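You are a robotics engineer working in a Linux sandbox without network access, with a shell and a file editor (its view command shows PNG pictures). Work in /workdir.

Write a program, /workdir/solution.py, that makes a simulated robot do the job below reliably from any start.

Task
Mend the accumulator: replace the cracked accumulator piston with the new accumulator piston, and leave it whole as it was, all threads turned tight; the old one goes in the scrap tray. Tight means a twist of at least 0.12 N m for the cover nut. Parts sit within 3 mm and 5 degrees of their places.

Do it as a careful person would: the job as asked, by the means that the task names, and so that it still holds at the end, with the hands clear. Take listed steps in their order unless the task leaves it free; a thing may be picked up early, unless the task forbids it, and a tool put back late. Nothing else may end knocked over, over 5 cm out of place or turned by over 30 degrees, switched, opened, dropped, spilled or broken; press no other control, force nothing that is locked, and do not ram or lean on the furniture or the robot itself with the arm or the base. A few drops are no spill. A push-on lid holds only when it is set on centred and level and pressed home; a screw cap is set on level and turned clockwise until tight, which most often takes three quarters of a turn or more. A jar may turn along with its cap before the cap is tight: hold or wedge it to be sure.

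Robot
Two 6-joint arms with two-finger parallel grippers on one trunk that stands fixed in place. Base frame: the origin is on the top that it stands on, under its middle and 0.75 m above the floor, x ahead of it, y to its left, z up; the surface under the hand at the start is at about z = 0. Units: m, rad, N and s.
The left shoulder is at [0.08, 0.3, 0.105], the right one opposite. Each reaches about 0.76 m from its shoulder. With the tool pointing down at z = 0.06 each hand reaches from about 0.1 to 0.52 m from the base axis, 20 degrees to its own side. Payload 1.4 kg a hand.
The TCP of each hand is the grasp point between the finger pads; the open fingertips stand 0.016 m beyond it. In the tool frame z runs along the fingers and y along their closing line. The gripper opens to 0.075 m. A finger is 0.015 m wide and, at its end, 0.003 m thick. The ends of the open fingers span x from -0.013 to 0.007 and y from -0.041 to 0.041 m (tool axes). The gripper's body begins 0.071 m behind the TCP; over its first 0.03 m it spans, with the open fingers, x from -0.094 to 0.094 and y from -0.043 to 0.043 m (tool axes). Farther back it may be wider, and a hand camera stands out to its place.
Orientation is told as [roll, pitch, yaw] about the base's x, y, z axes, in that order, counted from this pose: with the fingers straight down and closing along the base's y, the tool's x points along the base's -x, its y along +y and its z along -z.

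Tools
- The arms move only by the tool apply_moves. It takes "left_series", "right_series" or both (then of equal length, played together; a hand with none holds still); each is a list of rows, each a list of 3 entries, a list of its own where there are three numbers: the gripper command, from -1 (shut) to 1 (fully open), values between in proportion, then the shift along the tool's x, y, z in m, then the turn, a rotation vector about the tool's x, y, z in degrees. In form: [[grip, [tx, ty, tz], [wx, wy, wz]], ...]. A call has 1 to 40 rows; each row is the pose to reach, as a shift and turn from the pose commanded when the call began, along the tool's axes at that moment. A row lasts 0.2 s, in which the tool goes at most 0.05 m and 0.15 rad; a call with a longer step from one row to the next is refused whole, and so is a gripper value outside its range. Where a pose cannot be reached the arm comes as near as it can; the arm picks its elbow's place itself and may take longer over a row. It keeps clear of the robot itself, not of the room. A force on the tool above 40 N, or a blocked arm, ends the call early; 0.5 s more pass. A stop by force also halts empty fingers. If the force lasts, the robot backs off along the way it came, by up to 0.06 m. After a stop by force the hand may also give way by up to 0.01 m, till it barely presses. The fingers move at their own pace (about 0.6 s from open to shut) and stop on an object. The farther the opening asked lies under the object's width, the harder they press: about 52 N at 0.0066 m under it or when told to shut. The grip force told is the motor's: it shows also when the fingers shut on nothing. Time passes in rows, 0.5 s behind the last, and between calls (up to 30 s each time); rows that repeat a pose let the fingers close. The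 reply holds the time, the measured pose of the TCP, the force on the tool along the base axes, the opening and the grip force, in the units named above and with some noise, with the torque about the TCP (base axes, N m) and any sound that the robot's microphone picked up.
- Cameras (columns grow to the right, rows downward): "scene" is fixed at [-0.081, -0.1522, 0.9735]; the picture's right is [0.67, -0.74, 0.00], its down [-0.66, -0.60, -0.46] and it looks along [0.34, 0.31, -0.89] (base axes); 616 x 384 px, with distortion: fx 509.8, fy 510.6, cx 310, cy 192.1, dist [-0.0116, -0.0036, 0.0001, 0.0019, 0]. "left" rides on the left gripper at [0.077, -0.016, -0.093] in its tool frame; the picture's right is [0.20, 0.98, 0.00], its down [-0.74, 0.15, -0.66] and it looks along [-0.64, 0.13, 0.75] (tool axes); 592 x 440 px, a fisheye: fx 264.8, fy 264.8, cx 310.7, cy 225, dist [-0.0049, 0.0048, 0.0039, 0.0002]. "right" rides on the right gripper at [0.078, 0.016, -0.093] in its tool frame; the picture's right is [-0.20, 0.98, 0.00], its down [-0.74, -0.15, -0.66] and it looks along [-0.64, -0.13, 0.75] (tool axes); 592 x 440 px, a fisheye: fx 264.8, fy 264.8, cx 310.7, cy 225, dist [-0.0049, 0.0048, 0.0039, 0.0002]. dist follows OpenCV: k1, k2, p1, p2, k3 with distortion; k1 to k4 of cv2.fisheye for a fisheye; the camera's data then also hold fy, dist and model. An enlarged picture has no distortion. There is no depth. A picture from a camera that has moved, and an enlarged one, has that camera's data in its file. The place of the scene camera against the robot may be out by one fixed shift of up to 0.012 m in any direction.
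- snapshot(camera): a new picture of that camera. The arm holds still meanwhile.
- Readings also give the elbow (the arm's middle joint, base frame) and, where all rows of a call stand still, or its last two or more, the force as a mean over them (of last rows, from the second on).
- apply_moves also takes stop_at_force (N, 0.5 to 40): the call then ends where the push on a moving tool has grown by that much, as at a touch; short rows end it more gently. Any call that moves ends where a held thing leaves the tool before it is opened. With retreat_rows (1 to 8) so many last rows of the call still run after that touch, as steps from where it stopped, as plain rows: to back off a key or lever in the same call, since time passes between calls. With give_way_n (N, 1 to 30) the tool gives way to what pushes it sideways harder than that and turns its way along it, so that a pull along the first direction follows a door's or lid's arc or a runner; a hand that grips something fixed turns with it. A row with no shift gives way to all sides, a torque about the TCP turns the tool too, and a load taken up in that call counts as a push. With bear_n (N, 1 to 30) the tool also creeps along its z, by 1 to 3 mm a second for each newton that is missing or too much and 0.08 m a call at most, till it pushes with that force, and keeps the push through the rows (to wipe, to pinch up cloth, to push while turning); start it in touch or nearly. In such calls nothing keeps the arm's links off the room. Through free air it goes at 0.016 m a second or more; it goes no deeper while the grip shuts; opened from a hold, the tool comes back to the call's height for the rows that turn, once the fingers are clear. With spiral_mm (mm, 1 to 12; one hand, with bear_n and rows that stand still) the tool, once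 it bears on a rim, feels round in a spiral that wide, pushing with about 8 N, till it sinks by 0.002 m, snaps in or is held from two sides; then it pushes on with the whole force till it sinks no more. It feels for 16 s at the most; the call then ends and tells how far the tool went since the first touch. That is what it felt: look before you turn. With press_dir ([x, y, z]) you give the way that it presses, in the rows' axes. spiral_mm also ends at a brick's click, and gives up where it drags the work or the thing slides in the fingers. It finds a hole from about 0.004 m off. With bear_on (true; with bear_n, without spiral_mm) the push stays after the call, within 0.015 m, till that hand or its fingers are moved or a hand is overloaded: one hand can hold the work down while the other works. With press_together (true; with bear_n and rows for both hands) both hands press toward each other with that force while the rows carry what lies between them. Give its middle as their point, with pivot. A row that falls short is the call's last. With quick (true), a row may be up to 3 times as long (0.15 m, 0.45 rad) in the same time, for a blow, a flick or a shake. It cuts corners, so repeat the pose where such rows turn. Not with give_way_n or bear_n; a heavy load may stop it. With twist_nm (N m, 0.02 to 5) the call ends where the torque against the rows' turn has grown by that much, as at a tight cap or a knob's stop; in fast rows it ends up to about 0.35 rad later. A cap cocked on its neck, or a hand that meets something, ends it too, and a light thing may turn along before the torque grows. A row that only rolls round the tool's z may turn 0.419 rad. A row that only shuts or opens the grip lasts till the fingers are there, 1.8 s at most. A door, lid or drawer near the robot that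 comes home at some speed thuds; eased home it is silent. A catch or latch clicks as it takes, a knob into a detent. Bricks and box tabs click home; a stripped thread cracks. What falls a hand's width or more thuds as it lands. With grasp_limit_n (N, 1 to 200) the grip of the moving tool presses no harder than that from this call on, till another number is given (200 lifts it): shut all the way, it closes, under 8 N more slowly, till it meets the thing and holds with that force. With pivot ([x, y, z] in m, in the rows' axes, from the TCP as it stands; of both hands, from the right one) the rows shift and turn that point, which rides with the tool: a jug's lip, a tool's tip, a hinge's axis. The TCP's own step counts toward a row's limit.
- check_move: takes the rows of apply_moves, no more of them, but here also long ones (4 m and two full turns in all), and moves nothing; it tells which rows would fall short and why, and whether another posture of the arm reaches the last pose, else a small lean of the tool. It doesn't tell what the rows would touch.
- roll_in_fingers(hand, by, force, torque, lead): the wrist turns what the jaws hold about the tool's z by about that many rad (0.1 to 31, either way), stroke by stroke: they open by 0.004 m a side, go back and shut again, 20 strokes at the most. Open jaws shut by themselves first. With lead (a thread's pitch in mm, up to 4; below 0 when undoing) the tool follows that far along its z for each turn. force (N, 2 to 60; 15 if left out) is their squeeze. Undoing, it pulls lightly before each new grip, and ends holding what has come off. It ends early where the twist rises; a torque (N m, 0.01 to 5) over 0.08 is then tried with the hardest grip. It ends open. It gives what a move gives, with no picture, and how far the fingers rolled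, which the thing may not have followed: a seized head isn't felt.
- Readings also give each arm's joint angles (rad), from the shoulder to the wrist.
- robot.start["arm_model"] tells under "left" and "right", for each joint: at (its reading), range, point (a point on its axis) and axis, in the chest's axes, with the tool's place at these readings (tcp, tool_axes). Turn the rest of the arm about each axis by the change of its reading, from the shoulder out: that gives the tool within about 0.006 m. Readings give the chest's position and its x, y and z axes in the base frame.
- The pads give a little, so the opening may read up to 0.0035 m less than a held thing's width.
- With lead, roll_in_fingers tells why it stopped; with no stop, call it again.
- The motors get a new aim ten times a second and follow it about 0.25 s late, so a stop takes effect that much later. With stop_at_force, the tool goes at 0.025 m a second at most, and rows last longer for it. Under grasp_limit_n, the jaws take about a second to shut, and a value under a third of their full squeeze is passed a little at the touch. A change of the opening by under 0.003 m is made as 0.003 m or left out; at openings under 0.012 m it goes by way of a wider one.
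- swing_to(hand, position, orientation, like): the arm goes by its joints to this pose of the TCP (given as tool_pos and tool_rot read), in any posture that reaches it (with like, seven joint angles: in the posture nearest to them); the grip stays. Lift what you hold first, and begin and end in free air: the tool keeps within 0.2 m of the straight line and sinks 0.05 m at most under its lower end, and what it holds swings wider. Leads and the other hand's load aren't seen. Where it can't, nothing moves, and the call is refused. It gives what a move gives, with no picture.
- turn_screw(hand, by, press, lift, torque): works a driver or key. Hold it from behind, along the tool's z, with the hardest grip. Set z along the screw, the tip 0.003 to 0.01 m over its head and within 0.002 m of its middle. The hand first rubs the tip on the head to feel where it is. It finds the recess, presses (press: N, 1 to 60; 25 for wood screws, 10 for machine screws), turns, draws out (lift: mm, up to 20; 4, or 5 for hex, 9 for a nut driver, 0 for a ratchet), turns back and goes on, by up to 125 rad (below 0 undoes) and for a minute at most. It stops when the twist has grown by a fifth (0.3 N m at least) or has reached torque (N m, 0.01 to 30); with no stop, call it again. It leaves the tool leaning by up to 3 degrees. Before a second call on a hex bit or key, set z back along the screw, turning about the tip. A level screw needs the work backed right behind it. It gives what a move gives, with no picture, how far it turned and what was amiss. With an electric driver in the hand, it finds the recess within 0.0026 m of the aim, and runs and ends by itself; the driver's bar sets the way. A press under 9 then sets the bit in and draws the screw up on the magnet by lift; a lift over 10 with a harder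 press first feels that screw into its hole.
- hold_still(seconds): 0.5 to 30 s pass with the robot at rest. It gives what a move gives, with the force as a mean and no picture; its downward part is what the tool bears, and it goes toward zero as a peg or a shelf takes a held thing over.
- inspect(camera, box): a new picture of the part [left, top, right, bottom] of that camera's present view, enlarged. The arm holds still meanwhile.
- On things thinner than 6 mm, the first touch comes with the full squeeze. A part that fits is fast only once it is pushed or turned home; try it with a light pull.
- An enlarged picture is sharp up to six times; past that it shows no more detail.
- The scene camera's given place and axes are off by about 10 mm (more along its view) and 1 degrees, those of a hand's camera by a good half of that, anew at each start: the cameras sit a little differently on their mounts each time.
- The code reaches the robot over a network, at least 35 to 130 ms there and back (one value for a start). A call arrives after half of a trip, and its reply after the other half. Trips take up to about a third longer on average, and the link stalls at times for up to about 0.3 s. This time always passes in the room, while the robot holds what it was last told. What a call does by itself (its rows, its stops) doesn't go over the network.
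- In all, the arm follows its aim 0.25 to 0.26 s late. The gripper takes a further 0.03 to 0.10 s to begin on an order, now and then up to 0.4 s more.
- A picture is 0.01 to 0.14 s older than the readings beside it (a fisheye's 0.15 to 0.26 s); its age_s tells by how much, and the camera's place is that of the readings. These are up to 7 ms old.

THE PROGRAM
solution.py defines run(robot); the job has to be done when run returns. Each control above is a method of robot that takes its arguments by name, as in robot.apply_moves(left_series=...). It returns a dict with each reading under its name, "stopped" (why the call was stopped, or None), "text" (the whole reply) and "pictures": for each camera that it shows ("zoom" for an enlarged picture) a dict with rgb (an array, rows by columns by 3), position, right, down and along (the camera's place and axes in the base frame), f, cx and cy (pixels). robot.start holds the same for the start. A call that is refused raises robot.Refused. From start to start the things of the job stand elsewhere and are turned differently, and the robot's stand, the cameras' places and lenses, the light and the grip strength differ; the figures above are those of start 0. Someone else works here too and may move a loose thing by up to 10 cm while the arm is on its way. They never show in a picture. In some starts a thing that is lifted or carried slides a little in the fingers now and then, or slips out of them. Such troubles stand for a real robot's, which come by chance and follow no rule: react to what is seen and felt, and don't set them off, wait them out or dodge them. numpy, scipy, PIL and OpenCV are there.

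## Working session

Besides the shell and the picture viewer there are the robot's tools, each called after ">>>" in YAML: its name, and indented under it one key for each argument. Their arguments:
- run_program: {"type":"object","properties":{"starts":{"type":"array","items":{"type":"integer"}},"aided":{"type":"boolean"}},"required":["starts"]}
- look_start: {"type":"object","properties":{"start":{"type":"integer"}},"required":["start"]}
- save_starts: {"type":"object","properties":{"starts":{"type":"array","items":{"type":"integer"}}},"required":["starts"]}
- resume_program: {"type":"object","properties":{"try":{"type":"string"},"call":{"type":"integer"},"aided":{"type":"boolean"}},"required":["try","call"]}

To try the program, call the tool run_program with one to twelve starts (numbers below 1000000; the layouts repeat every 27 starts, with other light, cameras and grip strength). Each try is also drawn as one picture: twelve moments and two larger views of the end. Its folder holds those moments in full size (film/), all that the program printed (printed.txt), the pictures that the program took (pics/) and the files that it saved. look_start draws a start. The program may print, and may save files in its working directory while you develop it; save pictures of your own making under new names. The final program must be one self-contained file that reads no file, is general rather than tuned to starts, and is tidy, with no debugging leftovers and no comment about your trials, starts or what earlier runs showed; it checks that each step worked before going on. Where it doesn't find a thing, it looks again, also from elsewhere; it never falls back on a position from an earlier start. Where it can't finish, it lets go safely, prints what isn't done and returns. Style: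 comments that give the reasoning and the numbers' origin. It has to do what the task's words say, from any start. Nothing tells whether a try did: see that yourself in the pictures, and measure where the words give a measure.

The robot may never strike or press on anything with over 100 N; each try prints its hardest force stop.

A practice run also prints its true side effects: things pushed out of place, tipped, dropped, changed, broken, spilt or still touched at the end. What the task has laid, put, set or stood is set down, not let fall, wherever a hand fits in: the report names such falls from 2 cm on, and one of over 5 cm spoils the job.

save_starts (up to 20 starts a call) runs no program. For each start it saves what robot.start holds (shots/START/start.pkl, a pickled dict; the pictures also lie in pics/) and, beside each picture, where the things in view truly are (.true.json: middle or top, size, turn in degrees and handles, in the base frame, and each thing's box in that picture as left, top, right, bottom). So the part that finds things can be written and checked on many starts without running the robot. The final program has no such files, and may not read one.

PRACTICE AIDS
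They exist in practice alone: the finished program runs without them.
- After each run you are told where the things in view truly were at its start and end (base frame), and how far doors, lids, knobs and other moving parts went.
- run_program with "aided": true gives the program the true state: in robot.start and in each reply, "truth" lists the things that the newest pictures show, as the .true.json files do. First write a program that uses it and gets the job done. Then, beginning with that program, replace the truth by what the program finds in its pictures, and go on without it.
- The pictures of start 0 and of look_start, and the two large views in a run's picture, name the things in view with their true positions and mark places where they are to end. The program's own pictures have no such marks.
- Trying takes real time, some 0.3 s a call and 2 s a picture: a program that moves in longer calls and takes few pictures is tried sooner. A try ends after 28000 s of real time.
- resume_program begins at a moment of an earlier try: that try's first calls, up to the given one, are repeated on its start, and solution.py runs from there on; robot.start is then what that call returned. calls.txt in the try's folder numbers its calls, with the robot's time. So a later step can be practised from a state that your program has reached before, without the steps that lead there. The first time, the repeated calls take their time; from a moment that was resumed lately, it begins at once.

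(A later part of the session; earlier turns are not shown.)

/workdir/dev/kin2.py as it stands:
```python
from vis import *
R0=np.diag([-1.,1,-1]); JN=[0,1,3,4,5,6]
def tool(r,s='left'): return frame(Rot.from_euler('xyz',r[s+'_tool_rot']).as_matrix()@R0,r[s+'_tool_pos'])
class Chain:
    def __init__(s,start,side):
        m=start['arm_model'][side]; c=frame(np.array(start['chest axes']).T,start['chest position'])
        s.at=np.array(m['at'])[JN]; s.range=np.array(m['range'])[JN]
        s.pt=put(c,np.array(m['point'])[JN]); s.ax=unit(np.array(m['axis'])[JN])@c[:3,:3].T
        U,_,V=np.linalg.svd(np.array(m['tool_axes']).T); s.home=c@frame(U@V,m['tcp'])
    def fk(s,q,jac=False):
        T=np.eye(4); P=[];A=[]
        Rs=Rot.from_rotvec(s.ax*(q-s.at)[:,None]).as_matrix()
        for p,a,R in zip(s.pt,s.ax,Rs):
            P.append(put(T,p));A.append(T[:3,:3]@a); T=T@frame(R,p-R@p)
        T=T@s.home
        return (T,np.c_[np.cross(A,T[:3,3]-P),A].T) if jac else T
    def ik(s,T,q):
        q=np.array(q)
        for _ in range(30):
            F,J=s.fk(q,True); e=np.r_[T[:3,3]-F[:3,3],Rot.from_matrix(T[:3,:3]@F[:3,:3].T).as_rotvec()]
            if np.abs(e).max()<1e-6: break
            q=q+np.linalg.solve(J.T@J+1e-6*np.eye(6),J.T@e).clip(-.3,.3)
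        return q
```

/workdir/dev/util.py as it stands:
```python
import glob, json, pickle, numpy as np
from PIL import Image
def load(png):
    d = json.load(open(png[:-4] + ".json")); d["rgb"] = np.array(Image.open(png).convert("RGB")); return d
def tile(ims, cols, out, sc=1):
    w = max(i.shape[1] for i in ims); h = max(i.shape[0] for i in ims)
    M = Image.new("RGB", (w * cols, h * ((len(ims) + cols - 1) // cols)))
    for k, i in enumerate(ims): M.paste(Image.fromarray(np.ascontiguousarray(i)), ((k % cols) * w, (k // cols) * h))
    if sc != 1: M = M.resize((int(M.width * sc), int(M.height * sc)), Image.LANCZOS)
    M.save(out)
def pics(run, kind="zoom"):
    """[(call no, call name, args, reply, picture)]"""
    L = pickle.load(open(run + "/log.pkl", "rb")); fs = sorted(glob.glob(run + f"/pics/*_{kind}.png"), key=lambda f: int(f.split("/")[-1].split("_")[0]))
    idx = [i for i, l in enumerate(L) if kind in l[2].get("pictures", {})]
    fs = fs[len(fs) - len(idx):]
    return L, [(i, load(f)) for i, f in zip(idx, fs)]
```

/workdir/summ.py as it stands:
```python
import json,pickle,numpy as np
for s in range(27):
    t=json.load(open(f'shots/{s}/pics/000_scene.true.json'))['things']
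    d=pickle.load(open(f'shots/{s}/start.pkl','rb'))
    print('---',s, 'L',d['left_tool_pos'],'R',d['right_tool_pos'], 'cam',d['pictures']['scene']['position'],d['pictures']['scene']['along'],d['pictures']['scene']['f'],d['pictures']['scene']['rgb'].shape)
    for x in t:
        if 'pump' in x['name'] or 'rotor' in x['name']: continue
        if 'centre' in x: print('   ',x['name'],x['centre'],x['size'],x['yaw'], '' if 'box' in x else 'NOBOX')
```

```bash
cd /workdir && cat src/c_vision.py src/d_arm.py
```

```text
# ---------------------------------------------------------------- fitting outlines to pictures


class View:
    """An enlarged (distortion-free) picture with its gradients."""

    def __init__(self, picture):
        self.rgb, self.f = picture["rgb"], picture["f"]
        self.centre = np.array([picture["cx"], picture["cy"]])
        U, _, V = np.linalg.svd(np.array([picture["right"], picture["down"], picture["along"]]).T)
        self.pose = frame(U @ V, picture["position"])
        self.smooth = cv2.GaussianBlur(self.rgb.astype(np.float32), (0, 0), 0.8)
        # Contrast is taken against the local brightness, so that edges in shadow count alike.
        level = 32 * (cv2.blur(self.smooth.mean(2), (31, 31))[..., None] + 25)
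        self.gx, self.gy = cv2.Scharr(self.smooth, -1, 1, 0) / level, cv2.Scharr(self.smooth, -1, 0, 1) / level

    def pixel(self, points):
        return self.f * points[..., :2] / np.maximum(points[..., 2:], 1e-3) + self.centre

    def inside(self, uv):
        return (uv > 3).all(-1) & (uv < np.array(self.rgb.shape[1::-1]) - 4).all(-1)

    @staticmethod
    def sample(image, uv):
        return cv2.remap(image, uv.astype(np.float32), None, cv2.INTER_LINEAR, borderMode=cv2.BORDER_REPLICATE)


def visible(view, shape, T, blockers):
    """The edges of a shape at T (camera frame) that the picture shows; blockers are (shape, pose)."""
    points, tangents = shape.edges(inv(T)[:3, 3])
    seen = put(T, points)
    ok = view.inside(view.pixel(seen)) & (seen[:, 2] > 0.02)
    for other, at in blockers:
        back = inv(at)
        ok &= ~other.hides(back[:3, 3], put(back, seen), 0.0006)
    return points[ok], tangents[ok]


def project(view, T, points, tangents):
    """The edge points' pixels and their normals in the picture."""
    seen = put(T, points)
    uv = view.pixel(seen)
    along = unit(view.pixel(seen + 1e-4 * tangents @ T[:3, :3].T) - uv)
    return uv, along[:, ::-1] * [1, -1]


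def peaks(view, uv, normal, reach, keep=5):
    """Along each normal, the offsets (px) and strengths of the strongest edges within reach."""
    offsets, along = np.arange(-reach, reach + 1.0), normal[:, ::-1] * [1, -1]
    slope = 0
    for k in (-1.5, 0, 1.5):
        at = uv[:, None] + offsets[None, :, None] * normal[:, None] + k * along[:, None]
        slope = slope + (view.sample(view.gx, at) * normal[:, None, :1]
                         + view.sample(view.gy, at) * normal[:, None, 1:]) / 3
    edge = np.sqrt((slope ** 2).mean(2))
    left, mid, right = edge[:, :-2], edge[:, 1:-1], edge[:, 2:]
    top = np.where((mid > left) & (mid >= right), mid, 0)
    best = np.argsort(-top, 1)[:, :keep]
    vertex = (0.5 * (left - right) / np.minimum(left - 2 * mid + right, -1e-9)).clip(-0.5, 0.5)
    return offsets[1:-1][best] + np.take_along_axis(vertex, best, 1), np.take_along_axis(top, best, 1)


def best_shift(view, uv, normal, reach):
    """The shift (px) that lays the most outline points on edges of their own direction."""
    sector = np.round(np.arctan2(normal[:, 1], normal[:, 0]) / np.pi * 8).astype(int) % 8
    score = np.zeros((2 * reach + 1,) * 2, np.float32)
    for k in range(8):
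        c, s = float(np.cos(k * np.pi / 8)), float(np.sin(k * np.pi / 8))
        across, along = view.gx * c + view.gy * s, view.gy * c - view.gx * s
        edge = np.maximum(np.sqrt((across ** 2).mean(2)) - np.sqrt((along ** 2).mean(2)), 0)
        edge = np.pad(cv2.GaussianBlur(edge / (edge + 0.03), (0, 0), 2), reach)
        for u, v in np.round(uv[sector == k]).astype(int):
            score += edge[v:v + 2 * reach + 1, u:u + 2 * reach + 1]
    return np.array(np.unravel_index(score.argmax(), score.shape))[::-1] - reach


def pull(offsets, strengths, now, width):
    """Where the nearby edges draw each point to, and how surely (0 to 1)."""
    weight = strengths / (strengths + 0.03) * np.exp(-0.5 * ((offsets - now[:, None]) / width) ** 2)
    total = weight.sum(1)
    return (weight * offsets).sum(1) / (total + 1e-9), total / (total + 0.1)


def fit(terms, T, x, sigma, widths=(6, 4, 2.5, 1.5, 1, 0.7)):
    """Moves a pose T (camera frame) till the outlines of terms (view, shape, blockers) lie on edges.

    x is the first guess of the move, sigma says how far it may go in the shape's own axes, and the
    catch narrows through widths (px). Gives the pose and the share of the outline that matches.
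    """
    sigma = np.array(sigma)
    for width in widths:
        marks = []
        for view, shape, blockers in terms:
            points, tangents = visible(view, shape, T @ step(x), blockers)
            if len(points) < 12:
                return T, 0.0
            marks.append((view, points, *project(view, T @ step(x), points, tangents)))
        found = [peaks(view, uv, normal, int(3 * width + 3)) for view, _, uv, normal in marks]
        offsets, strengths = (np.concatenate(part) for part in zip(*found))

        def moved(x):
            at = T @ step(x)
            return np.concatenate([((view.pixel(put(at, points)) - uv) * normal).sum(1)
                                   for view, points, uv, normal in marks])

        J = np.array([(moved(x + 1e-6 * e) - moved(x)) / 1e-6 for e in np.eye(6)]).T
        for _ in range(8):
            now = moved(x)
            aim, weight = pull(offsets, strengths, now, width)
            weight = weight / (2 * width + 1) ** 2
            x = x + np.linalg.solve(J.T @ (J * weight[:, None]) + np.diag(sigma ** -2),
                                    J.T @ (weight * (aim - now)) - x / sigma ** 2)
    return T @ step(x), pull(offsets, strengths, moved(x), 1.0)[1].mean()


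def locate(view, shape, T, sigma, reach=0, blockers=()):
    """Fits a shape near T (camera frame), first trying all shifts of up to reach pixels."""
    x = np.zeros(6)
    points, tangents = visible(view, shape, T, blockers)
    if reach and len(points):
        shift = best_shift(view, *project(view, T, points, tangents), reach)
        x[:3] = T[:3, :3].T @ np.r_[shift / view.f * put(T, points)[:, 2].mean(), 0]
    return fit([(view, shape, blockers)], T, x, sigma)


# ---------------------------------------------------------------- one arm

JOINTS = [0, 1, 3, 4, 5, 6]             # the readings' third joint is a fixed one
# Friction holds each joint till its aim lies this far off (rad; measured by reversing each joint).
STICK = np.array([0.006, 0.020, 0.012, 0.012, 0.0125, 0.012])
FULL = 0.075                            # the gripper's opening


def read_tool(reply, side):
    return frame(Rot.from_euler("xyz", reply[side + "_tool_rot"]).as_matrix() @ DOWN, reply[side + "_tool_pos"])


class Chain:
    """An arm's kinematics, from the robot's own model of it."""

    def __init__(self, start, side):
        model = start["arm_model"][side]
        chest = frame(np.array(start["chest axes"]).T, start["chest position"])
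        self.rest, self.range = np.array(model["at"])[JOINTS], np.array(model["range"])[JOINTS].T
        self.points = put(chest, np.array(model["point"])[JOINTS])
        self.axes = unit(np.array(model["axis"])[JOINTS]) @ chest[:3, :3].T
        U, _, V = np.linalg.svd(np.array(model["tool_axes"]).T)
        self.home, self.base = chest @ frame(U @ V, model["tcp"]), self.points[0, :2]

    def links(self, q):
        """The tool's pose, with the point and the axis of each joint."""
        T, points, axes = np.eye(4), [], []
        turns = Rot.from_rotvec(self.axes * (q - self.rest)[:, None]).as_matrix()
        for p, a, R in zip(self.points, self.axes, turns):
            points.append(put(T, p))
            axes.append(T[:3, :3] @ a)
            T = T @ frame(R, p - R @ p)
        return T @ self.home, np.array(points), np.array(axes)

    def tool(self, q):
        return self.links(q)[0]

    def joints(self, T, q):
        """The joint angles near q that give the pose T, limits aside; None if there are none."""
        for _ in range(25):
            now, points, axes = self.links(q)
            miss = np.r_[T[:3, 3] - now[:3, 3], Rot.from_matrix(T[:3, :3] @ now[:3, :3].T).as_rotvec()]
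            if np.abs(miss).max() < 1e-5:
                return q
            J = np.c_[np.cross(axes, now[:3, 3] - points), axes].T
            change = np.linalg.solve(J.T @ J + 1e-7 * np.eye(6), J.T @ miss)
            q = q + change * min(1, 0.4 / np.abs(change).max())
        return None

    def bearing(self, p):
        return np.arctan2(p[1] - self.base[1], p[0] - self.base[0])

    def span(self, p):
        return np.linalg.norm(p[:2] - self.base)

    def polar(self, T):
        """Bearing, distance, height, lean (two parts) and roll: paths run straight in these."""
        b = self.bearing(T[:3, 3])
        R = turn(0, 0, -b) @ T[:3, :3] @ DOWN
        lean = unit(np.array([-R[1, 2], R[0, 2]])) * np.arccos(min(1, R[2, 2]))
        return np.r_[b, self.span(T[:3, 3]), T[2, 3], lean, yaw_of(frame(turn(*-lean, 0) @ R))]

    def cartesian(self, u):
        return frame(turn(0, 0, u[0]) @ turn(u[3], u[4], 0) @ turn(0, 0, u[5]) @ DOWN,
                     np.r_[self.base + u[1] * np.array([np.cos(u[0]), np.sin(u[0])]), u[2]])


class Hand:
    """Moves one arm to true poses.

    The joints truly stand at their readings plus an offset, which is learnt from pictures of the
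    bolted-down accumulator. Each aim is put ahead of the wanted angle by the joint's friction and
    by its sag under load, which is learnt from where it comes to rest.
    """

    def __init__(self, robot, side):
        self.robot, self.side, self.chain = robot, side, Chain(robot.start, side)
        self.offset, self.sag = np.zeros(6), np.zeros(6)
        self._read(robot.start)
        self.aim, self.opening = self.chain.tool(self.q), self.width
        self.mount = inv(read_tool(robot.start, side)) @ View(robot.start["pictures"][side]).pose

    def _read(self, reply):
        self.reply = reply
        self.q = self.chain.joints(read_tool(reply, self.side), np.array(reply[self.side + "_joint angles"])[JOINTS])
        self.width = reply[self.side + "_grip_width"]

    @property
    def pose(self):
        return self.chain.tool(self.q + self.offset)

    def _joints(self, u):
        """The readings for a polar pose, or None where the wrist's pitch or the elbow forbids it."""
        guess = self.chain.rest.copy()
        guess[[0, 5]] = self.chain.axes[0, 2] * u[[0, 5]] * [1, -1]        # the two arms are mirrored
        q = self.chain.joints(self.chain.cartesian(u), guess)
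        if q is not None:
            q = q - self.offset
            # Room is left for the friction's lead, and the elbow stays clear of being stretched.
            if q[3] < self.chain.range[1, 3] - 0.03 and q[2] > 0.3:
                return q
        return None

    def _solve(self, u):
        """Far out and high up the fingers cannot point down: leans them outward as little as will do."""
        q, low, high = self._joints(u), 0.0, 0.9
        for _ in range(0 if q is not None else 8):
            lean = (low + high) / 2
            found = self._joints(u - [0, 0, 0, 0, lean, 0])
            q, low, high = (q, lean, high) if found is None else (found, low, lean)
        if q is None:
            raise Stuck("a place is out of the arm's reach")
        return q

    def _rows(self, poses):
        grip = float(np.clip(2 * self.opening / FULL - 1, -1, 1))
        rows, last = [], np.zeros(3)
        for T in poses:
            d = gap(inv(self.aim) @ T)
            other = d[3:] - 2 * np.pi * unit(d[3:])         # the same turn, past half a circle
            last = other if np.linalg.norm(other - last) < np.linalg.norm(d[3:] - last) else d[3:]
            rows.append([grip, d[:3].tolist(), np.degrees(last).tolist()])
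        return {self.side + "_series": rows}

    def _send(self, aims, **options):
        """Plays poses as rows, split to a row's limits (0.05 m, 0.15 rad; thrice that if quick)."""
        limit = np.array([0.045, 0.135]) * (3 if options.get("quick") else 1)
        poses = []
        for A, B in zip([self.aim] + aims, aims):
            d = gap(inv(A) @ B)
            n = max(1, int(np.ceil((np.linalg.norm(d.reshape(2, 3), axis=1) / limit).max())))
            poses += [A @ step(d * (k + 1) / n) for k in range(n)]
        for k in range(0, len(poses), 40):
            self._read(self.robot.apply_moves(**self._rows(poses[k:k + 40]), **options))
            self.aim = poses[k:k + 40][-1]
            if self.reply["stopped"] or "out of reach" in self.reply["text"]:
                self.aim = self.chain.tool(self.q)
                return False
        return True

    def _path(self, goals, pace, swing):
        """The readings along a way through goals, at most pace (m) and swing (rad) apart."""
        way = [self.chain.polar(self.pose)]
        for goal in goals:
            a, b = way[-1], self.chain.polar(goal)
            d = b - a
            length = np.linalg.norm(d[:3] * [max(a[1], b[1]), 1, 1])
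            n = int(np.ceil(max(length / pace, (abs(d[0] + d[5]) + 2 * np.linalg.norm(d[3:5])) / swing, 1e-6)))
            way += [a + d * (k + 1) / n for k in range(n)] + [b]    # the repeat keeps the corner
        return np.array([self.q] + [self._solve(u) for u in way[1:]])

    def move(self, *goals, pace=0.03, swing=0.25, free=True, **options):
        """Goes through the goals; free says that nothing is touched. False if it was stopped."""
        q = self._path(goals, pace, swing)
        way = np.clip(np.diff(q, axis=0) / 0.0005, -1, 1)
        for k in range(1, len(way)):
            if not way[k].any():
                way[k] = way[k - 1]
        aims = np.clip(q[1:] + self.sag + way * STICK, *(self.chain.range + [[0.004], [-0.004]]))
        if swing > 0.135:
            options["quick"] = True
        done = self._send([self.chain.tool(a) for a in aims], **options)
        if done and free:
            left, went = q[-1] - self.q, way[-1] * (self.q - q[max(0, len(q) - 8)]) > 0.003
            # A joint that moved shows its sag; one that stuck is urged on a little.
            self.sag += np.where(went, 0.6 * (aims[-1] - self.q - way[-1] * STICK - self.sag),
                                 0.5 * left.clip(-0.004, 0.004) * (way[-1] * left > 0))
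        return done

    def reach(self, goal, tolerance=0.0007, tries=3, **options):
        """Moves, and makes up for what the readings say is missing."""
        for _ in range(tries):
            if not self.move(goal, **options):
                return False
            if np.linalg.norm((goal - self.pose)[:3, 3] * [1, 1, 0.6]) < tolerance:
                break
        return True

    def grip(self, opening, force=200):
        self.opening = opening
        self._send([self.aim], grasp_limit_n=force)

    def look(self, part=(185, 50, 435, 280)):
        """A picture of the space about the fingertips."""
        return View(self.robot.inspect(camera=self.side, box=list(part))["pictures"]["zoom"])

    def fingers(self):
        return make_fingers(self.width), inv(self.mount)

    def calibrate(self):
        """The camera's given place is some mm off; the fingers that it sees tell where it is."""
        shots = []
        for opening in (FULL, 0.040, 0.014):
            self.grip(opening)
            shots.append((self.look((160, 140, 460, 340)), make_fingers(self.width), ()))
        given, sigma = inv(self.mount), [0.008] * 3 + [0.006] * 3
        rough, _ = locate(*shots[1][:2], given, sigma, 60)
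        tool, match = fit(shots, given, gap(inv(given) @ rough), sigma)
        self.mount = inv(tool)
        return match


class Stuck(Exception):
    """The job cannot go on; the text says why."""
```

```bash
cd /workdir && cat dev/dbg.py dev/e12.py dev/lib.py dev/m5.py
```

```text
# ---- development aids
import pickle, traceback
np.set_printoptions(precision=4, suppress=True, linewidth=160)
LOG = []
class Rec:
    def __init__(s, r):
        s._r = r; s.start = r.start; s.Refused = r.Refused; LOG.append(("start", {}, s._strip(r.start)))
    def _strip(s, d):
        return {k: ({c: {a: b for a, b in p.items() if a != "rgb"} for c, p in v.items()} if k == "pictures" else v) for k, v in d.items()}
    def __getattr__(s, n):
        def f(**kw):
            try:
                r = getattr(s._r, n)(**kw)
            except s.Refused as e:
                LOG.append((n, kw, {"refused": str(e)})); raise
            LOG.append((n, kw, s._strip(r)))
            if n == "apply_moves":
                for l in r["text"].split("\n"):
                    if any(k in l for k in ("out of reach", "stopped", "sound", "heard")): print("   !!", len(LOG) - 1, l[:200])
            return r
        return f
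def truth(r, name):
    return [t for t in r.get("truth") or [] if name in t["name"] and "centre" in t]
def tell(name, near=None):
    for l in LOG[::-1]:
        if l[2].get("truth"):
            ts = truth(l[2], name)
            if near is not None and ts: ts = [min(ts, key=lambda t: np.linalg.norm(np.array(t["centre"][:2]) - near[:2]))]
            for t in ts: print("      true", t["name"], t["centre"], t["yaw"], t["tilt"], t["foot_top_z"])
            return ts
def mm(T): return (T[:3, 3] * 1000).round(1).tolist() + np.degrees(gap(T)[3:]).round(1).tolist()
def show(h, tag=""):
    T = h.pose; r = h.reply
    print(len(LOG) - 1, tag, "t", r["time"], "p", (T[:3, 3] * 1000).round(1), "rot", np.degrees(Rot.from_matrix(T[:3, :3] @ DOWN).as_euler("xyz")).round(1), "F", r[h.side + "_contact_force"], "Mz", r[h.side + "_moment"][2], "w", h.width, r[h.side + "_grip_force"])
def unblob(blob):
    import base64, zlib
    return pickle.loads(zlib.decompress(base64.b64decode(blob)))
def run(robot):
    try:
        main(Rec(robot))
    except Exception:
        print(traceback.format_exc()[-900:])
    finally:
        pickle.dump(LOG, open("log.pkl", "wb"))
def old_hand(robot, blob):
    o, A = unblob(blob); h = Hand.__new__(Hand); h.robot = robot; h.side = "left"
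    c = Chain.__new__(Chain); k = o["chain"]
    c.rest, c.range, c.points, c.axes, c.home = k["at"], k["range"].T, k["pt"], k["ax"], k["home"]; c.base = c.points[0, :2]
    h.chain = c; h.offset, h.sag, h.aim, h.opening, h.mount = o["dq"], o["centre"], o["cmd"], o["opening"], o["mount"]; h._read(o["last"])
    return h, A
def sight(h, shape, A, blockers=()):
    v = h.look(); T, q = locate(v, shape, inv(h.pose @ h.mount) @ A, (.004, .004, .004, .02, .02, .02), 20, [h.fingers(), *blockers])
    old = h.pose; h.offset = h.chain.joints(A @ inv(T) @ inv(h.mount), h.q + h.offset) - h.q
    h.note = "q %.2f" % q + " shift " + str(((h.pose - old)[:3, 3] * 1000).round(1)); return v
def spot(h, shape, W, reach=25, sig=(.004, .004, .003, .015, .015, .001), phases=(0,)):
    v = h.look(); C = h.pose @ h.mount
    T, q = max((locate(v, shape, inv(C) @ W @ flat(0, 0, 0, a), sig, reach, [h.fingers()]) for a in phases), key=lambda r: r[1])
    print("   spot q %.2f" % q, mm(C @ T)); return C @ T
def travel(h, goal, z=0.125):
    a = h.pose; a[2, 3] = z; b = goal.copy(); b[2, 3] = z
    h.move(a, b, goal)
def pick(h, shape, W, z, yaw, opening, sig=(.004, .004, .003, .015, .015, .001), A=None, force=200, lean=0, phases=(0,)):
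    h.grip(opening); travel(h, stance(W[:3, 3] + [0, 0, z + 0.035], yaw, lean))
    for dz in (0.035, 0.0):
        h.reach(stance(W[:3, 3] + [0, 0, z + dz], yaw, lean), pace=0.01)
        if A is not None: sight(h, OPEN_BODY, A)
        else:
            W = spot(h, shape, W, sig=sig, phases=phases)
            if len(phases) > 1: yaw += wrap(yaw_of(W) - yaw, np.pi / 3); phases = (0,)
    h.reach(stance(W[:3, 3] + [0, 0, z], yaw, lean), pace=0.01, tries=2)
    h.grip(0, force); show(h, "shut"); h.held = inv(h.pose) @ W; h.held[1, 3] = 0; print("   held", mm(h.held @ frame(DOWN)))
def inhand(h, shape, v, sig=(.0015, .0005, .001, .02, .02, .001)):
    T, q = locate(v, shape, inv(h.mount) @ h.held, sig, 0, [h.fingers()]); h.held = h.mount @ T
    print("   held q %.2f" % q, mm(h.held @ frame(DOWN))); return T
def over(h, shape, body, A, W, yaw=None, tries=4, sig=(.0015, .0005, .001, .02, .02, .001), lean=0):
    for i in range(tries):
        G = W @ inv(h.held) if yaw is None else stance(W[:3, 3] - stance([0, 0, 0], yaw, lean)[:3, :3] @ h.held[:3, 3], yaw, lean)
        h.reach(G, tries=2, tolerance=0.0005, pace=0.01)
        v = sight(h, body, A, [(shape, inv(h.mount) @ h.held)]); inhand(h, shape, v, sig)
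        e = (h.pose @ h.held)[:3, 3] - W[:3, 3]; print("   off", (e * 1000).round(1), h.note)
        if np.linalg.norm(e[:2]) < 0.0006: break
def down(h, d, pace=0.003, **kw):
    h.move(raised(h.pose, -d), pace=pace, free=False, swing=0.1, **kw); show(h, "down"); print("      part at", mm(h.pose @ h.held))
def lay(h, xy, z, yaw=None, opening=0.032, lean=0):
    if yaw is None: yaw = h.chain.bearing(xy)
    travel(h, stance(np.r_[xy, z + 0.015], yaw, lean))
    h.move(stance(np.r_[xy, z - 0.003], yaw, lean), pace=0.004, free=False); show(h, "set")
    h.grip(opening); h.move(raised(h.pose, 0.03), pace=0.01)
def main(robot):
    h, A = old_hand(robot, BLOB)
    c = A[:3, 3]; b = h.chain.bearing(c); y = np.radians(-90 + 60)
    h.grip(0.056)
    h.reach(stance(c + [0, 0, 0.105], y)); sight(h, CLOSED_BODY, A)
    h.reach(stance(c + [0, 0, 0.079], y), pace=0.008); h.grip(0)
    h.move(raised(h.pose, 0.04), pace=0.005, free=False)
    lay(h, (0.25, 0.21), 0.027, yaw=y, opening=0.056)
    print("SPRING")
    pick(h, SPRING, A @ flat(0, 0, 0.046), 0.028, b, 0.045, A=A, force=15)
    h.move(raised(h.pose, 0.04), pace=0.005, free=False); inhand(h, SPRING, sight(h, OPEN_BODY, A)); tell("spring")
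    lay(h, (0.35, 0.12), 0.028, opening=0.045)
    print("OLD")
    pick(h, PISTON, A @ flat(0, 0, 0.028), 0.043, b, 0.04, A=A, lean=0.2)
    h.move(raised(h.pose, 0.04), pace=0.005, free=False); inhand(h, PISTON, sight(h, OPEN_BODY, A, [(PISTON, inv(h.mount) @ h.held)])); tell("cracked")
    lay(h, (0.217, -0.083), 0.047, opening=0.04, lean=0.2); h.look(); tell("cracked")
    travel(h, stance(np.r_[c[:2] + 0.06 * np.array([np.cos(b), np.sin(b)]), 0.12], b)); sight(h, OPEN_BODY, A); tell("spring")
    print("NEW")
    W = flat(0.348, -0.027); bb = h.chain.bearing(W[:3, 3])
    pick(h, PISTON, W, 0.043, bb, 0.04, lean=0.2); tell("new")
    travel(h, stance(c + [0, 0, 0.122], b, 0.2), 0.13)
    sight(h, OPEN_BODY, A, [(PISTON, inv(h.mount) @ h.held)])
    over(h, PISTON, OPEN_BODY, A, A @ flat(0, 0, 0.056), b, lean=0.2); tell("new")
    for d in (0.01, 0.01, 0.010, 0.004):
        down(h, d); sight(h, OPEN_BODY, A); tell("new")
    h.grip(0.04); h.move(stance(c + [0, 0, 0.115], b), pace=0.01); sight(h, OPEN_BODY, A); tell("new")
    print("SPRING BACK")
    W = flat(0.35, 0.12); bb = h.chain.bearing(W[:3, 3])
    pick(h, SPRING, W, 0.028, bb, 0.045, force=15); tell("spring")
    travel(h, stance(c + [0, 0, 0.118], b))
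    sight(h, OPEN_BODY, A, [(SPRING, inv(h.mount) @ h.held)])
    over(h, SPRING, OPEN_BODY, A, A @ flat(0, 0, 0.076), b); tell("spring")
    for d in (0.01, 0.01, 0.012):
        down(h, d); sight(h, OPEN_BODY, A); tell("spring")
    h.grip(0.045); h.move(stance(c + [0, 0, 0.115], b), pace=0.01); sight(h, OPEN_BODY, A); tell("spring")
    print("COVER BACK")
    sg = (.002, .001, .001, .02, .02, .02)
    pick(h, COVER, flat(0.25, 0.21), 0.027, y, 0.056, sig=(.004, .004, .003, .03, .03, .05)); tell("accumulator cover")
    travel(h, stance(c + [0, 0, 0.122], y))
    sight(h, OPEN_BODY, A, [(COVER, inv(h.mount) @ h.held)])
    over(h, COVER, OPEN_BODY, A, A @ flat(0, 0, 0.080), sig=sg); tell("accumulator cover")
    for d in (0.006, 0.006, 0.018):
        down(h, d); sight(h, OPEN_BODY, A, [(COVER, inv(h.mount) @ h.held)]); print(h.note); tell("accumulator cover")
    h.grip(0.056); h.move(stance(c + [0, 0, 0.115], y), pace=0.01); sight(h, CLOSED_BODY, A); tell("accumulator cover")
    print("NUT BACK")
    W = flat(0.332, 0.201); bb = h.chain.bearing(W[:3, 3]); sg = (.0015, .0005, .001, .03, .03, .1)
    pick(h, NUT, W, 0.0185, bb, 0.032, sig=(.004, .004, .003, .02, .02, .2), phases=(0, .35, .7)); tell("nut", W[:3, 3])
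    S = A @ flat(STUD_R, 0, 0); p = S[:3, 3]; y1 = np.radians(30); y0 = y1 - np.pi
    travel(h, stance(p + [0, 0, 0.11], y1)); sight(h, CLOSED_BODY, A)
    over(h, NUT, CLOSED_BODY, A, S @ flat(0, 0, 0.075), y1, sig=sg); tell("nut", p)
    for d in (0.005, 0.006):
        down(h, d, 0.002); inhand(h, NUT, sight(h, CLOSED_BODY, A), sg); tell("nut", p)
    z = h.pose[2, 3] - 0.003
    for i in range(3):
        h.move(stance(np.r_[p[:2], z - 0.0006], y0), swing=0.13, free=False); show(h, "turned")
        sight(h, CLOSED_BODY, A); tell("nut", p)
        h.grip(0.032); h.move(stance(np.r_[p[:2], z + 0.014], y0), stance(np.r_[p[:2], z + 0.014], y1))
        sight(h, CLOSED_BODY, A); z = tell("nut", p)[0]["foot_top_z"][0] + 0.0185
        h.move(stance(np.r_[p[:2], z], y1), pace=0.008); h.grip(0)
import sys, glob; sys.path.insert(0,'/workdir/dev')
from util import *
for f in sorted(glob.glob('/workdir/src/[a-d]_*.py')): exec(open(f).read())
np.set_printoptions(precision=4, suppress=True, linewidth=170)
def mm(T): return (T[:3, 3] * 1000).round(1).tolist() + np.degrees(gap(T)[3:]).round(1).tolist()
def draw(view, items, scale=1.5, crop=None):
    im = cv2.resize(view.rgb, None, fx=scale, fy=scale, interpolation=cv2.INTER_CUBIC)
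    for shape, T, col in items:
        P, D = shape.edges(inv(T)[:3, 3])
        for u in view.pixel(put(T, P)):
            if np.abs(u).max() < 5000: cv2.circle(im, tuple((((u + .5) * scale - .5) * 16).astype(int).tolist()), 14, col, -1, cv2.LINE_AA, 4)
    if crop is not None:
        u, r = (np.array(crop[0]) * scale).astype(int), int(crop[1] * scale); im = np.pad(im, ((r, r), (r, r), (0, 0)))[u[1]:u[1] + 2 * r, u[0]:u[0] + 2 * r]
    return im
def last_reading(L, i, side='left'):
    while side + '_tool_pos' not in L[i][2]: i -= 1
    return L[i][2]
def chain_of(start, side='left'): return Chain(pickle.load(open(f'/workdir/shots/{start}/start.pkl','rb')), side)
def pose_at(ch, L, i, offset, side='left'):
    r = last_reading(L, i, side); return ch.tool(ch.joints(read_tool(r, side), np.array(r[side + '_joint angles'])[JOINTS]) + offset), r[side + '_grip_width']
exec(open('/workdir/dev/lib.py').read())
hd,A=pickle.load(open('runs/011_start6/ck_a.pkl','rb')); ch=chain_of(6); M=hd['mount']
S=[]
for run,sel in (('runs/010_start6',range(4,10)),('runs/011_start6',range(0,40))):
    L,P=pics(run)
    for k in sel:
        if k>=len(P): break
        i,p=P[k]; v=View(p); T,w=pose_at(ch,L,i,hd['dq']); fg=(make_fingers(w),inv(M))
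        if apart(T,A)>0.07: continue
        Tc,q=locate(v,CLOSED_BODY,inv(T@M)@A,(.004,.004,.004,.02,.02,.02),20,[fg])
        for t in L[i][2]['truth']:
            if t['name']=='cover nut' and t['yaw']==-90 and t['foot_top_z'][0]==0.059:
                a=np.arctan2(t['centre'][1]-A[1,3],t['centre'][0]-A[0,3]); kk=np.round(a/THIRD)
                N=Tc@flat(0,0,0,kk*THIRD)@flat(STUD_R,0,DECK,np.pi/6); bl=[fg,(CLOSED_BODY,Tc)]
                if len(visible(v,NUT,N,[fg,(Shape().prism(circle(.019),.059,.082),Tc)])[0])>80 and q>0.78: S.append((v,N,fg,run,i))
print(len(S))
ims=[]
for v,N,fg,run,i in S:
    T,q=locate(v,NUT,N,(.004,.004,.004,.01,.01,.1),0,[fg]); d=inv(N)@T
    print(run,i,'%.2f'%q,mm(d),'depth %.1f'%((np.linalg.norm(T[:3,3])-np.linalg.norm(N[:3,3]))*1e3),np.linalg.norm(N[:3,3]).round(3))
    ims.append(draw(v,[(NUT,N,(255,0,0))],4,(v.pixel(put(N,[0,0,.005])),50)))
pickle.dump([(dict(rgb=v.rgb,f=v.f,cx=v.centre[0],cy=v.centre[1],right=[1,0,0],down=[0,1,0],along=[0,0,1],position=[0,0,0]),N,fg[1]) for v,N,fg,_,_ in S],open('v/nuts.pkl','wb'))
tile(ims[:4]+ims[-8:],4,'v/a.png')
```

```bash
cd /workdir && cat dev/util.py dev/arm.py | head -250; python3 summ.py | head -40
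```

```text
import glob, json, pickle, numpy as np
from PIL import Image
def load(png):
    d = json.load(open(png[:-4] + ".json")); d["rgb"] = np.array(Image.open(png).convert("RGB")); return d
def tile(ims, cols, out, sc=1):
    w = max(i.shape[1] for i in ims); h = max(i.shape[0] for i in ims)
    M = Image.new("RGB", (w * cols, h * ((len(ims) + cols - 1) // cols)))
    for k, i in enumerate(ims): M.paste(Image.fromarray(np.ascontiguousarray(i)), ((k % cols) * w, (k // cols) * h))
    if sc != 1: M = M.resize((int(M.width * sc), int(M.height * sc)), Image.LANCZOS)
    M.save(out)
def pics(run, kind="zoom"):
    """[(call no, call name, args, reply, picture)]"""
    L = pickle.load(open(run + "/log.pkl", "rb")); fs = sorted(glob.glob(run + f"/pics/*_{kind}.png"), key=lambda f: int(f.split("/")[-1].split("_")[0]))
    idx = [i for i, l in enumerate(L) if kind in l[2].get("pictures", {})]
    fs = fs[len(fs) - len(idx):]
    return L, [(i, load(f)) for i, f in zip(idx, fs)]
from kin2 import *
from shapes import *
DEAD = np.array([0.006, 0.020, 0.012, 0.012, 0.0125, 0.012])
NOMINAL = {'left': step(np.array([77.46, -15.95, -93.63, -599.2, -488.02, 1303.68]) / 1000), 'right': step(np.array([77.5, 16.05, -93.71, -514.76, -632.58, 1689.7]) / 1000)}
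def mixT(A, B, u):
    return frame(A[:3, :3] @ Rot.from_rotvec(u * gap(inv(A) @ B)[3:]).as_matrix(), A[:3, 3] + u * (B[:3, 3] - A[:3, 3]))
def upright(p, yaw): return frame(rz(yaw) @ R0, p)
class Hand:
    def __init__(s, robot, side):
        s.robot, s.side, s.chain = robot, side, Chain(robot.start, side)
        s.mount, s.dq, s.centre = NOMINAL[side], np.zeros(6), np.zeros(6)
        s.read(robot.start); s.cmd = s.chain.fk(s.q); s.opening = s.width
    def read(s, r):
        s.last = r; g = lambda k: np.array(r[s.side + "_" + k])
        s.q = s.chain.ik(tool(r, s.side), g("joint angles")[JN]); s.width, s.force, s.squeeze = float(g("grip_width")), g("contact_force"), float(g("grip_force"))
    @property
    def pose(s): return s.chain.fk(s.q + s.dq)
    def show(s, tag=""):
        T = s.pose
        print(len(LOG) - 1, tag, "t", s.last["time"], "p", (T[:3, 3] * 1000).round(1), "rot", np.degrees(Rot.from_matrix(T[:3, :3] @ R0).as_euler("xyz")).round(1), "F", s.force, "Mz", s.last[s.side + "_moment"][2], "w", s.width, s.squeeze, s.last["stopped"] or "")
    def send(s, poses, **kw):
        k = 2.8 if kw.get("quick") else 0.93; path = []
        for A, B in zip([s.cmd] + list(poses), poses):
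            d = gap(inv(A) @ B); n = int(max(1, np.ceil(np.linalg.norm(d[:3]) / (0.05 * k)), np.ceil(np.linalg.norm(d[3:]) / (0.15 * k))))
            path += [mixT(A, B, (i + 1) / n) for i in range(n)]
        while path:
            rows = []
            for T in path[:40]:
                d = gap(inv(s.cmd) @ T)
                if rows and np.linalg.norm(d[3:]) > 2.6:
                    prev = np.radians(rows[-1][2]); other = d[3:] * (1 - 2 * np.pi / np.linalg.norm(d[3:]))
                    if np.linalg.norm(other - prev) < np.linalg.norm(d[3:] - prev): d[3:] = other
                rows.append([float(np.clip(s.opening / 0.0375 - 1, -1, 1)), d[:3].tolist(), np.degrees(d[3:]).tolist()])
            s.read(s.robot.apply_moves(**{s.side + "_series": rows}, **kw)); s.cmd = path[len(rows) - 1]; path = path[40:]
            if "out of reach" in s.last["text"]: print("   !!", [l for l in s.last["text"].split("\n") if "out of reach" in l]); s.resync(); break
            if s.last["stopped"]: s.resync(); break
    def resync(s):
        s.cmd, s.centre = s.chain.fk(s.q), np.zeros(6)
    def grip(s, opening, **kw):
        s.opening = opening; s.send([s.cmd], **kw)
    def move(s, goal, pace=0.025, free=True, hold=1, **kw):
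        start, q0 = s.pose, s.q; d = gap(inv(start) @ goal)
        n = int(max(1, np.ceil(np.linalg.norm(d[:3]) / pace), np.ceil(np.linalg.norm(d[3:]) / 0.075)))
        qs = [q0]
        for k in range(1, n + 1): qs.append(s.chain.ik(mixT(start, goal, k / n), qs[-1] + s.dq) - s.dq)
        qs = np.array(qs); way = np.sign(np.diff(qs, axis=0)) * (np.ptp(qs, axis=0) > 0.001)
        aims = np.clip(qs[1:] + s.centre + way * DEAD, *s.chain.range.T)
        poses = [s.chain.fk(q) for q in aims]; poses += poses[-1:] * hold
        s.send(poses, **kw)
        if free and not s.last["stopped"]:
            moved = way[-1] * (s.q - q0) > 0.003
            s.centre = np.where(moved, s.centre + 0.6 * (aims[-1] - s.q - way[-1] * DEAD - s.centre), s.centre + 0.5 * way[-1] * np.minimum(np.abs(qs[-1] - s.q), 0.004) * (way[-1] * (qs[-1] - s.q) > 0))
    def miss(s, goal):
        T = s.pose; return goal[:3, 3] - T[:3, 3], np.linalg.norm(gap(inv(T) @ goal)[3:])
    def reach(s, goal, tol=0.0007, tries=5, **kw):
        for _ in range(tries):
            s.move(goal, **kw); d, a = s.miss(goal)
            if np.linalg.norm(d * [1, 1, 0.6]) < tol and a < 0.015: return True
        return False
    def look(s, box=(185, 50, 435, 280)):
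        v = View(s.robot.inspect(camera=s.side, box=list(box))["pictures"]["zoom"]); v.q = s.q; return v
    def calibrate(s):
        shots = []
        for w in (0.075, 0.040, 0.014):
            s.grip(w); shots.append((s.look((160, 140, 460, 340)), make_fingers(s.width)))
        T = inv(NOMINAL[s.side]); sig = [.008] * 3 + [.006] * 3
        T1, q, _ = locate(*shots[1], T, sig, 60)
        x, q, sd = fit([(v, f, lambda x: T @ step(x), ()) for v, f in shots], gap(inv(T) @ T1), sig)
        s.mount = inv(T @ step(x)); print("mount", q, (s.mount[:3, 3] - NOMINAL[s.side][:3, 3]) * 1000, np.degrees(x[3:]))
    def fingers(s): return (make_fingers(s.width), inv(s.mount))
    def sight(s, shape, A, reach=20, sig=(.004, .004, .004, .02, .02, .02), blockers=()):
        v = s.look(); T, q, sd = locate(v, shape, inv(s.pose @ s.mount) @ A, sig, reach, [s.fingers(), *blockers])
        old = s.pose; s.dq = s.chain.ik(A @ inv(T) @ inv(s.mount), s.q + s.dq) - s.q
        s.note = "q %.2f" % q + " shift " + str(((s.pose - old)[:3, 3] * 1000).round(1))
        return v, T
def tell(r, name="cover nut"):
    for t in truth(r, name): print("     ", name, t["centre"], t["yaw"], t["tilt"], t["foot_top_z"])
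def checkpoint(name, *objs):
    hands = [o for o in objs if isinstance(o, Hand)]; keep = [h.robot for h in hands]
    for h in hands: h.robot = None
    pickle.dump([o.__dict__ if isinstance(o, Hand) else o for o in objs], open(f"ck_{name}.pkl", "wb")); print("CHECKPOINT", name, len(LOG) - 1)
    for h, r in zip(hands, keep): h.robot = r

def roll(h, p, y0, y1, z0, z1, pace=0.11, hold=1, **kw):
    n = int(np.ceil(abs(y1 - y0) / pace)); qs = [h.q]
    for k in range(1, n + 1): qs.append(h.chain.ik(upright([p[0], p[1], z0 + (z1 - z0) * k / n], y0 + (y1 - y0) * k / n), qs[-1] + h.dq) - h.dq)
    qs = np.array(qs); way = np.clip(np.gradient(qs, axis=0)[1:] / (0.02 * pace), -1, 1)
    poses = [h.chain.fk(q) for q in np.clip(qs[1:] + h.centre + way * DEAD, *h.chain.range.T)]
    h.send(poses + poses[-1:] * hold, **kw)
def restore(robot, blob):
    import base64, zlib
    out = []
    for o in pickle.loads(zlib.decompress(base64.b64decode(blob))):
        if isinstance(o, dict) and "chain" in o:
            h = Hand.__new__(Hand); h.__dict__.update(o); h.robot = robot
            c = Chain.__new__(Chain); c.__dict__.update(o["chain"]); h.chain = c; o = h
        out.append(o)
    return out
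BASE_CALL = 0
def checkpoint(name, *objs):
    out = []
    for o in objs:
        if isinstance(o, Hand):
            o = dict(o.__dict__); o["robot"] = None; o["chain"] = o["chain"].__dict__; o["last"] = {k: v for k, v in o["last"].items() if k != "pictures"}
        out.append(o)
    pickle.dump(out, open(f"ck_{name}.pkl", "wb")); print("CHECKPOINT", name, len(LOG) - 1)
def near(p, name="cover nut"):
    for l in LOG[::-1]:
        ts = truth(l[2], name)
        if ts: return min(ts, key=lambda t: np.linalg.norm(np.array(t["centre"]) - p))
def bearing(h, p): return np.arctan2(p[1] - h.chain.pt[0, 1], p[0] - h.chain.pt[0, 0])
def yaw_of(T): return np.arctan2(-T[1, 0], -T[0, 0])
def sweep(h, pts, pace=0.3, **kw):
    """pts: (x, y, z, yaw) way points"""
    T = h.pose; way = [np.r_[T[:3, 3], yaw_of(T)]]; way[0][3] += 2 * np.pi * np.round((pts[0][3] - way[0][3]) / (2 * np.pi)) if abs(pts[0][3] - way[0][3]) > 4.2 else 0
    for b in np.array(pts, float):
        a = way[-1]; n = int(max(1, np.ceil(abs(b[3] - a[3]) / pace), np.ceil(np.linalg.norm(b[:3] - a[:3]) / 0.025)))
        way += [a + (b - a) * (i + 1) / n for i in range(n)]
    qs = [h.q]
    for w in way[1:]: qs.append(h.chain.ik(upright(w[:3], w[3]), qs[-1] + h.dq) - h.dq)
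    qs = np.array(qs); sg = np.clip(np.diff(qs, axis=0) / 0.003, -1, 1)
    poses = [h.chain.fk(q) for q in np.clip(qs[1:] + h.centre + sg * DEAD, *h.chain.range.T)]
    h.send(poses + poses[-1:], quick=True, **kw)
def unscrew(h, A, k, shape):
    p = (A @ stud(k))[:3, 3]; b = bearing(h, p)
    y0 = np.radians(30 + 60 * np.round((np.degrees(b) - 95 - 30) / 60)); y0 = max(y0, b - np.radians(110)); y1 = y0 + np.pi
    h.grip(0.032); foot = DECK
    sweep(h, [np.r_[p[:2], 0.11, y0]])
    for i in range(22):
        h.sight(shape, A); t = near(p); foot = t["foot_top_z"][0]; print("   nut", t["centre"], t["yaw"], h.note)
        z = foot + 0.0185
        h.move(upright([p[0], p[1], z], y0), pace=0.008); h.show("down")
        h.grip(0)
        sweep(h, [np.r_[p[:2], z + 0.0006, y1]]); h.show("rolled")
        if foot > 0.064:
            z0 = h.pose[2, 3]; G = h.pose; G[2, 3] += 0.005; h.move(G, free=False); h.show("pulled")
            if h.pose[2, 3] - z0 > 0.003: return True
        h.grip(0.032)
        sweep(h, [np.r_[p[:2], z + 0.012, y1], np.r_[p[:2], z + 0.012, y0]])
def lay(h, xy, z, yaw=None, up=0.115, opening=0.032):
    T = h.pose; y = yaw_of(T)
    h.move(upright(np.r_[T[:2, 3], up], y), pace=0.01)
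    if yaw is None: yaw = bearing(h, xy)
    sweep(h, [np.r_[xy, up, yaw]], pace=0.2)
    h.reach(upright(np.r_[xy, z + 0.015], yaw), tries=2, tol=0.002); h.show("above")
    h.move(upright(np.r_[xy, z - 0.003], yaw), pace=0.004, free=False); h.show("set")
    h.look(); h.grip(opening); h.show("open"); h.look()
    h.move(upright(np.r_[xy, z + 0.03], yaw), pace=0.01); h.look()
    h.move(upright(np.r_[xy, up], yaw))

def tellall(*names):
    for l in LOG[::-1]:
        if l[2].get("truth"):
            for t in l[2]["truth"]:
                if any(k in t["name"] for k in names) and "centre" in t: print("      true", t["name"], t["centre"], t["yaw"], t["tilt"], t["foot_top_z"])
            return
def mm(T): return (T[:3, 3] * 1000).round(1).tolist() + np.degrees(gap(T)[3:]).round(1).tolist()
def spot(h, shape, W, reach=25, sig=(.004, .004, .003, .015, .015, .001), blockers=()):
    v = h.look(); C = h.pose @ h.mount
    T, q, sd = locate(v, shape, inv(C) @ W, sig, reach, [h.fingers(), *[(b, inv(C) @ B) for b, B in blockers]])
    print("   spot q %.2f" % q, mm(C @ T)); return C @ T
def pick(h, shape, W, z, yaw, opening, sig=(.004, .004, .003, .015, .015, .001), A=None, force=200):
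    h.grip(opening); top = W[2, 3] + z
    sweep(h, [np.r_[W[:2, 3], max(h.pose[2, 3], top + 0.035), yaw]], pace=0.2)
    for dz in (0.035, 0.0):
        h.reach(upright(W[:3, 3] + [0, 0, z + dz], yaw), pace=0.01, tries=3)
        if A is not None: h.sight(OPEN_BODY, A)
        W = spot(h, shape, W, sig=sig)
    h.reach(upright(W[:3, 3] + [0, 0, z], yaw), pace=0.01, tries=2)
    h.grip(0, grasp_limit_n=force); h.show("shut")
    W = spot(h, shape, W, 8, sig); h.held = inv(h.pose) @ W; print("   held", mm(h.held @ frame(R0)))
def inhand(h, shape, v, sig=(.002, .001, .001, .02, .02, .001)):
    T, q, sd = locate(v, shape, inv(h.mount) @ h.held, sig, 0, [h.fingers()]); h.held = h.mount @ T
    print("   held q %.2f" % q, mm(h.held @ frame(R0))); return T
def over(h, shape, body, A, W, yaw=None, tries=4, sig=(.002, .001, .001, .02, .02, .001)):
    """bring the held thing to W"""
    for i in range(tries):
        G = W @ inv(h.held) if yaw is None else upright(W[:3, 3] - rz(yaw) @ R0 @ h.held[:3, 3], yaw)
        h.reach(G, tries=2, tol=0.0005, pace=0.01)
        v, T = h.sight(body, A, blockers=[(shape, inv(h.mount) @ h.held)]); inhand(h, shape, v, sig)
        e = (h.pose @ h.held)[:3, 3] - W[:3, 3]; print("   off", (e * 1000).round(1), h.note)
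        if np.linalg.norm(e[:2]) < 0.0006: break
def down(h, d, pace=0.003, **kw):
    G = h.pose; G[2, 3] -= d; h.move(G, pace=pace, free=False, **kw); h.show("down"); print("      part at", mm(h.pose @ h.held))
--- 0 L [0.3977, 0.2948, 0.115] R [0.3971, -0.2946, 0.1225] cam [-0.081  -0.1522  0.9735] [ 0.3374  0.3058 -0.8903] 509.8 (384, 616, 3)
    new accumulator piston [0.131, 0.0, 0.022] [0.055, 0.055, 0.044] -3.0 
    accumulator cover [0.248, 0.13, 0.067] [0.116, 0.104, 0.03] -90.0 
    cover nut [0.288, 0.13, 0.065] [0.019, 0.019, 0.011] -90.0 
    cover nut [0.208, 0.176, 0.065] [0.019, 0.019, 0.011] -90.0 
    cover nut [0.209, 0.084, 0.065] [0.019, 0.019, 0.011] -90.0 
    leaflet [0.526, 0.196, 0.133] [0.42, 0.193, 0.265] -92.0 
    leaflet [0.564, -0.47, 0.133] [0.42, 0.193, 0.265] -90.0 
    scrap tray [0.258, -0.073, 0.014] [0.13, 0.1, 0.028] -5.0 
--- 1 L [0.3953, 0.2945, 0.1178] R [0.3983, -0.2952, 0.1232] cam [0.0114 0.0198 0.9566] [ 0.2224 -0.0014 -0.975 ] 455.5 (384, 616, 3)
    new accumulator piston [0.106, 0.099, 0.022] [0.055, 0.055, 0.044] 72.0 
    accumulator cover [0.248, 0.13, 0.067] [0.116, 0.104, 0.03] -90.0 
    cover nut [0.288, 0.13, 0.065] [0.019, 0.019, 0.011] -90.0 
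    cover nut [0.208, 0.176, 0.065] [0.019, 0.019, 0.011] -90.0 
    cover nut [0.209, 0.084, 0.065] [0.019, 0.019, 0.011] -90.0 
    leaflet [0.564, -0.47, 0.133] [0.42, 0.193, 0.265] -90.0 
    leaflet [0.552, 0.072, 0.133] [0.42, 0.193, 0.265] -93.0 
    scrap tray [0.266, -0.053, 0.014] [0.13, 0.1, 0.028] 41.0 
--- 2 L [0.3967, 0.2947, 0.1147] R [0.3978, -0.2944, 0.1217] cam [0.0146 0.1674 0.8964] [ 0.3707 -0.1521 -0.9162] 502.7 (384, 616, 3)
    new accumulator piston [0.09, -0.07, 0.022] [0.055, 0.055, 0.044] -17.0 
    accumulator cover [0.298, 0.03, 0.067] [0.116, 0.104, 0.03] -90.0 
    cover nut [0.338, 0.03, 0.065] [0.019, 0.019, 0.011] -90.0 
    cover nut [0.258, 0.076, 0.065] [0.019, 0.019, 0.011] -90.0 
    cover nut [0.259, -0.016, 0.065] [0.019, 0.019, 0.011] -90.0 
    scrap tray [0.42, 0.066, 0.014] [0.13, 0.1, 0.028] -36.0 
    leaflet [0.614, 0.03, 0.133] [0.42, 0.193, 0.265] -90.0 
    leaflet [0.614, -0.57, 0.133] [0.42, 0.193, 0.265] -90.0 
--- 3 L [0.3972, 0.2934, 0.1143] R [0.3972, -0.2947, 0.1219] cam [ 0.1209 -0.448   0.8435] [ 0.1381  0.5455 -0.8266] 488.8 (384, 616, 3)
    new accumulator piston [0.411, 0.205, 0.022] [0.055, 0.055, 0.044] 92.0 
    accumulator cover [0.298, 0.08, 0.067] [0.116, 0.104, 0.03] -90.0 
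    cover nut [0.338, 0.08, 0.065] [0.019, 0.019, 0.011] -90.0 
    cover nut [0.258, 0.126, 0.065] [0.019, 0.019, 0.011] -90.0 
    cover nut [0.259, 0.034, 0.065] [0.019, 0.019, 0.011] -90.0 
    leaflet [0.59, 0.121, 0.133] [0.42, 0.193, 0.265] -87.0 
    scrap tray [0.328, -0.021, 0.014] [0.13, 0.1, 0.028] 8.0 
    leaflet [0.614, -0.52, 0.133] [0.42, 0.193, 0.265] -90.0 
--- 4 L [0.3976, 0.2937, 0.1142] R [0.398, -0.2946, 0.1217] cam [ 0.0763 -0.1181  0.9351] [ 0.2872  0.1246 -0.9497] 473.1 (384, 616, 3)
    new accumulator piston [0.304, -0.057, 0.022] [0.055, 0.055, 0.044] 126.0 
    accumulator cover [0.298, 0.08, 0.067] [0.116, 0.104, 0.03] -90.0 
    cover nut [0.338, 0.08, 0.065] [0.019, 0.019, 0.011] -90.0 Traceback (most recent call last):
  File "/workdir/summ.py", line 8, in <module>
    if 'centre' in x: print('   ',x['name'],x['centre'],x['size'],x['yaw'], '' if 'box' in x else 'NOBOX')
                      ~~~~~^^^^^^^^^^^^^^^^^^^^^^^^^^^^^^^^^^^^^^^^^^^^^^^^^^^^^^^^^^^^^^^^^^^^^^^^^^^^^^^
BrokenPipeError: [Errno 32] Broken pipe
```

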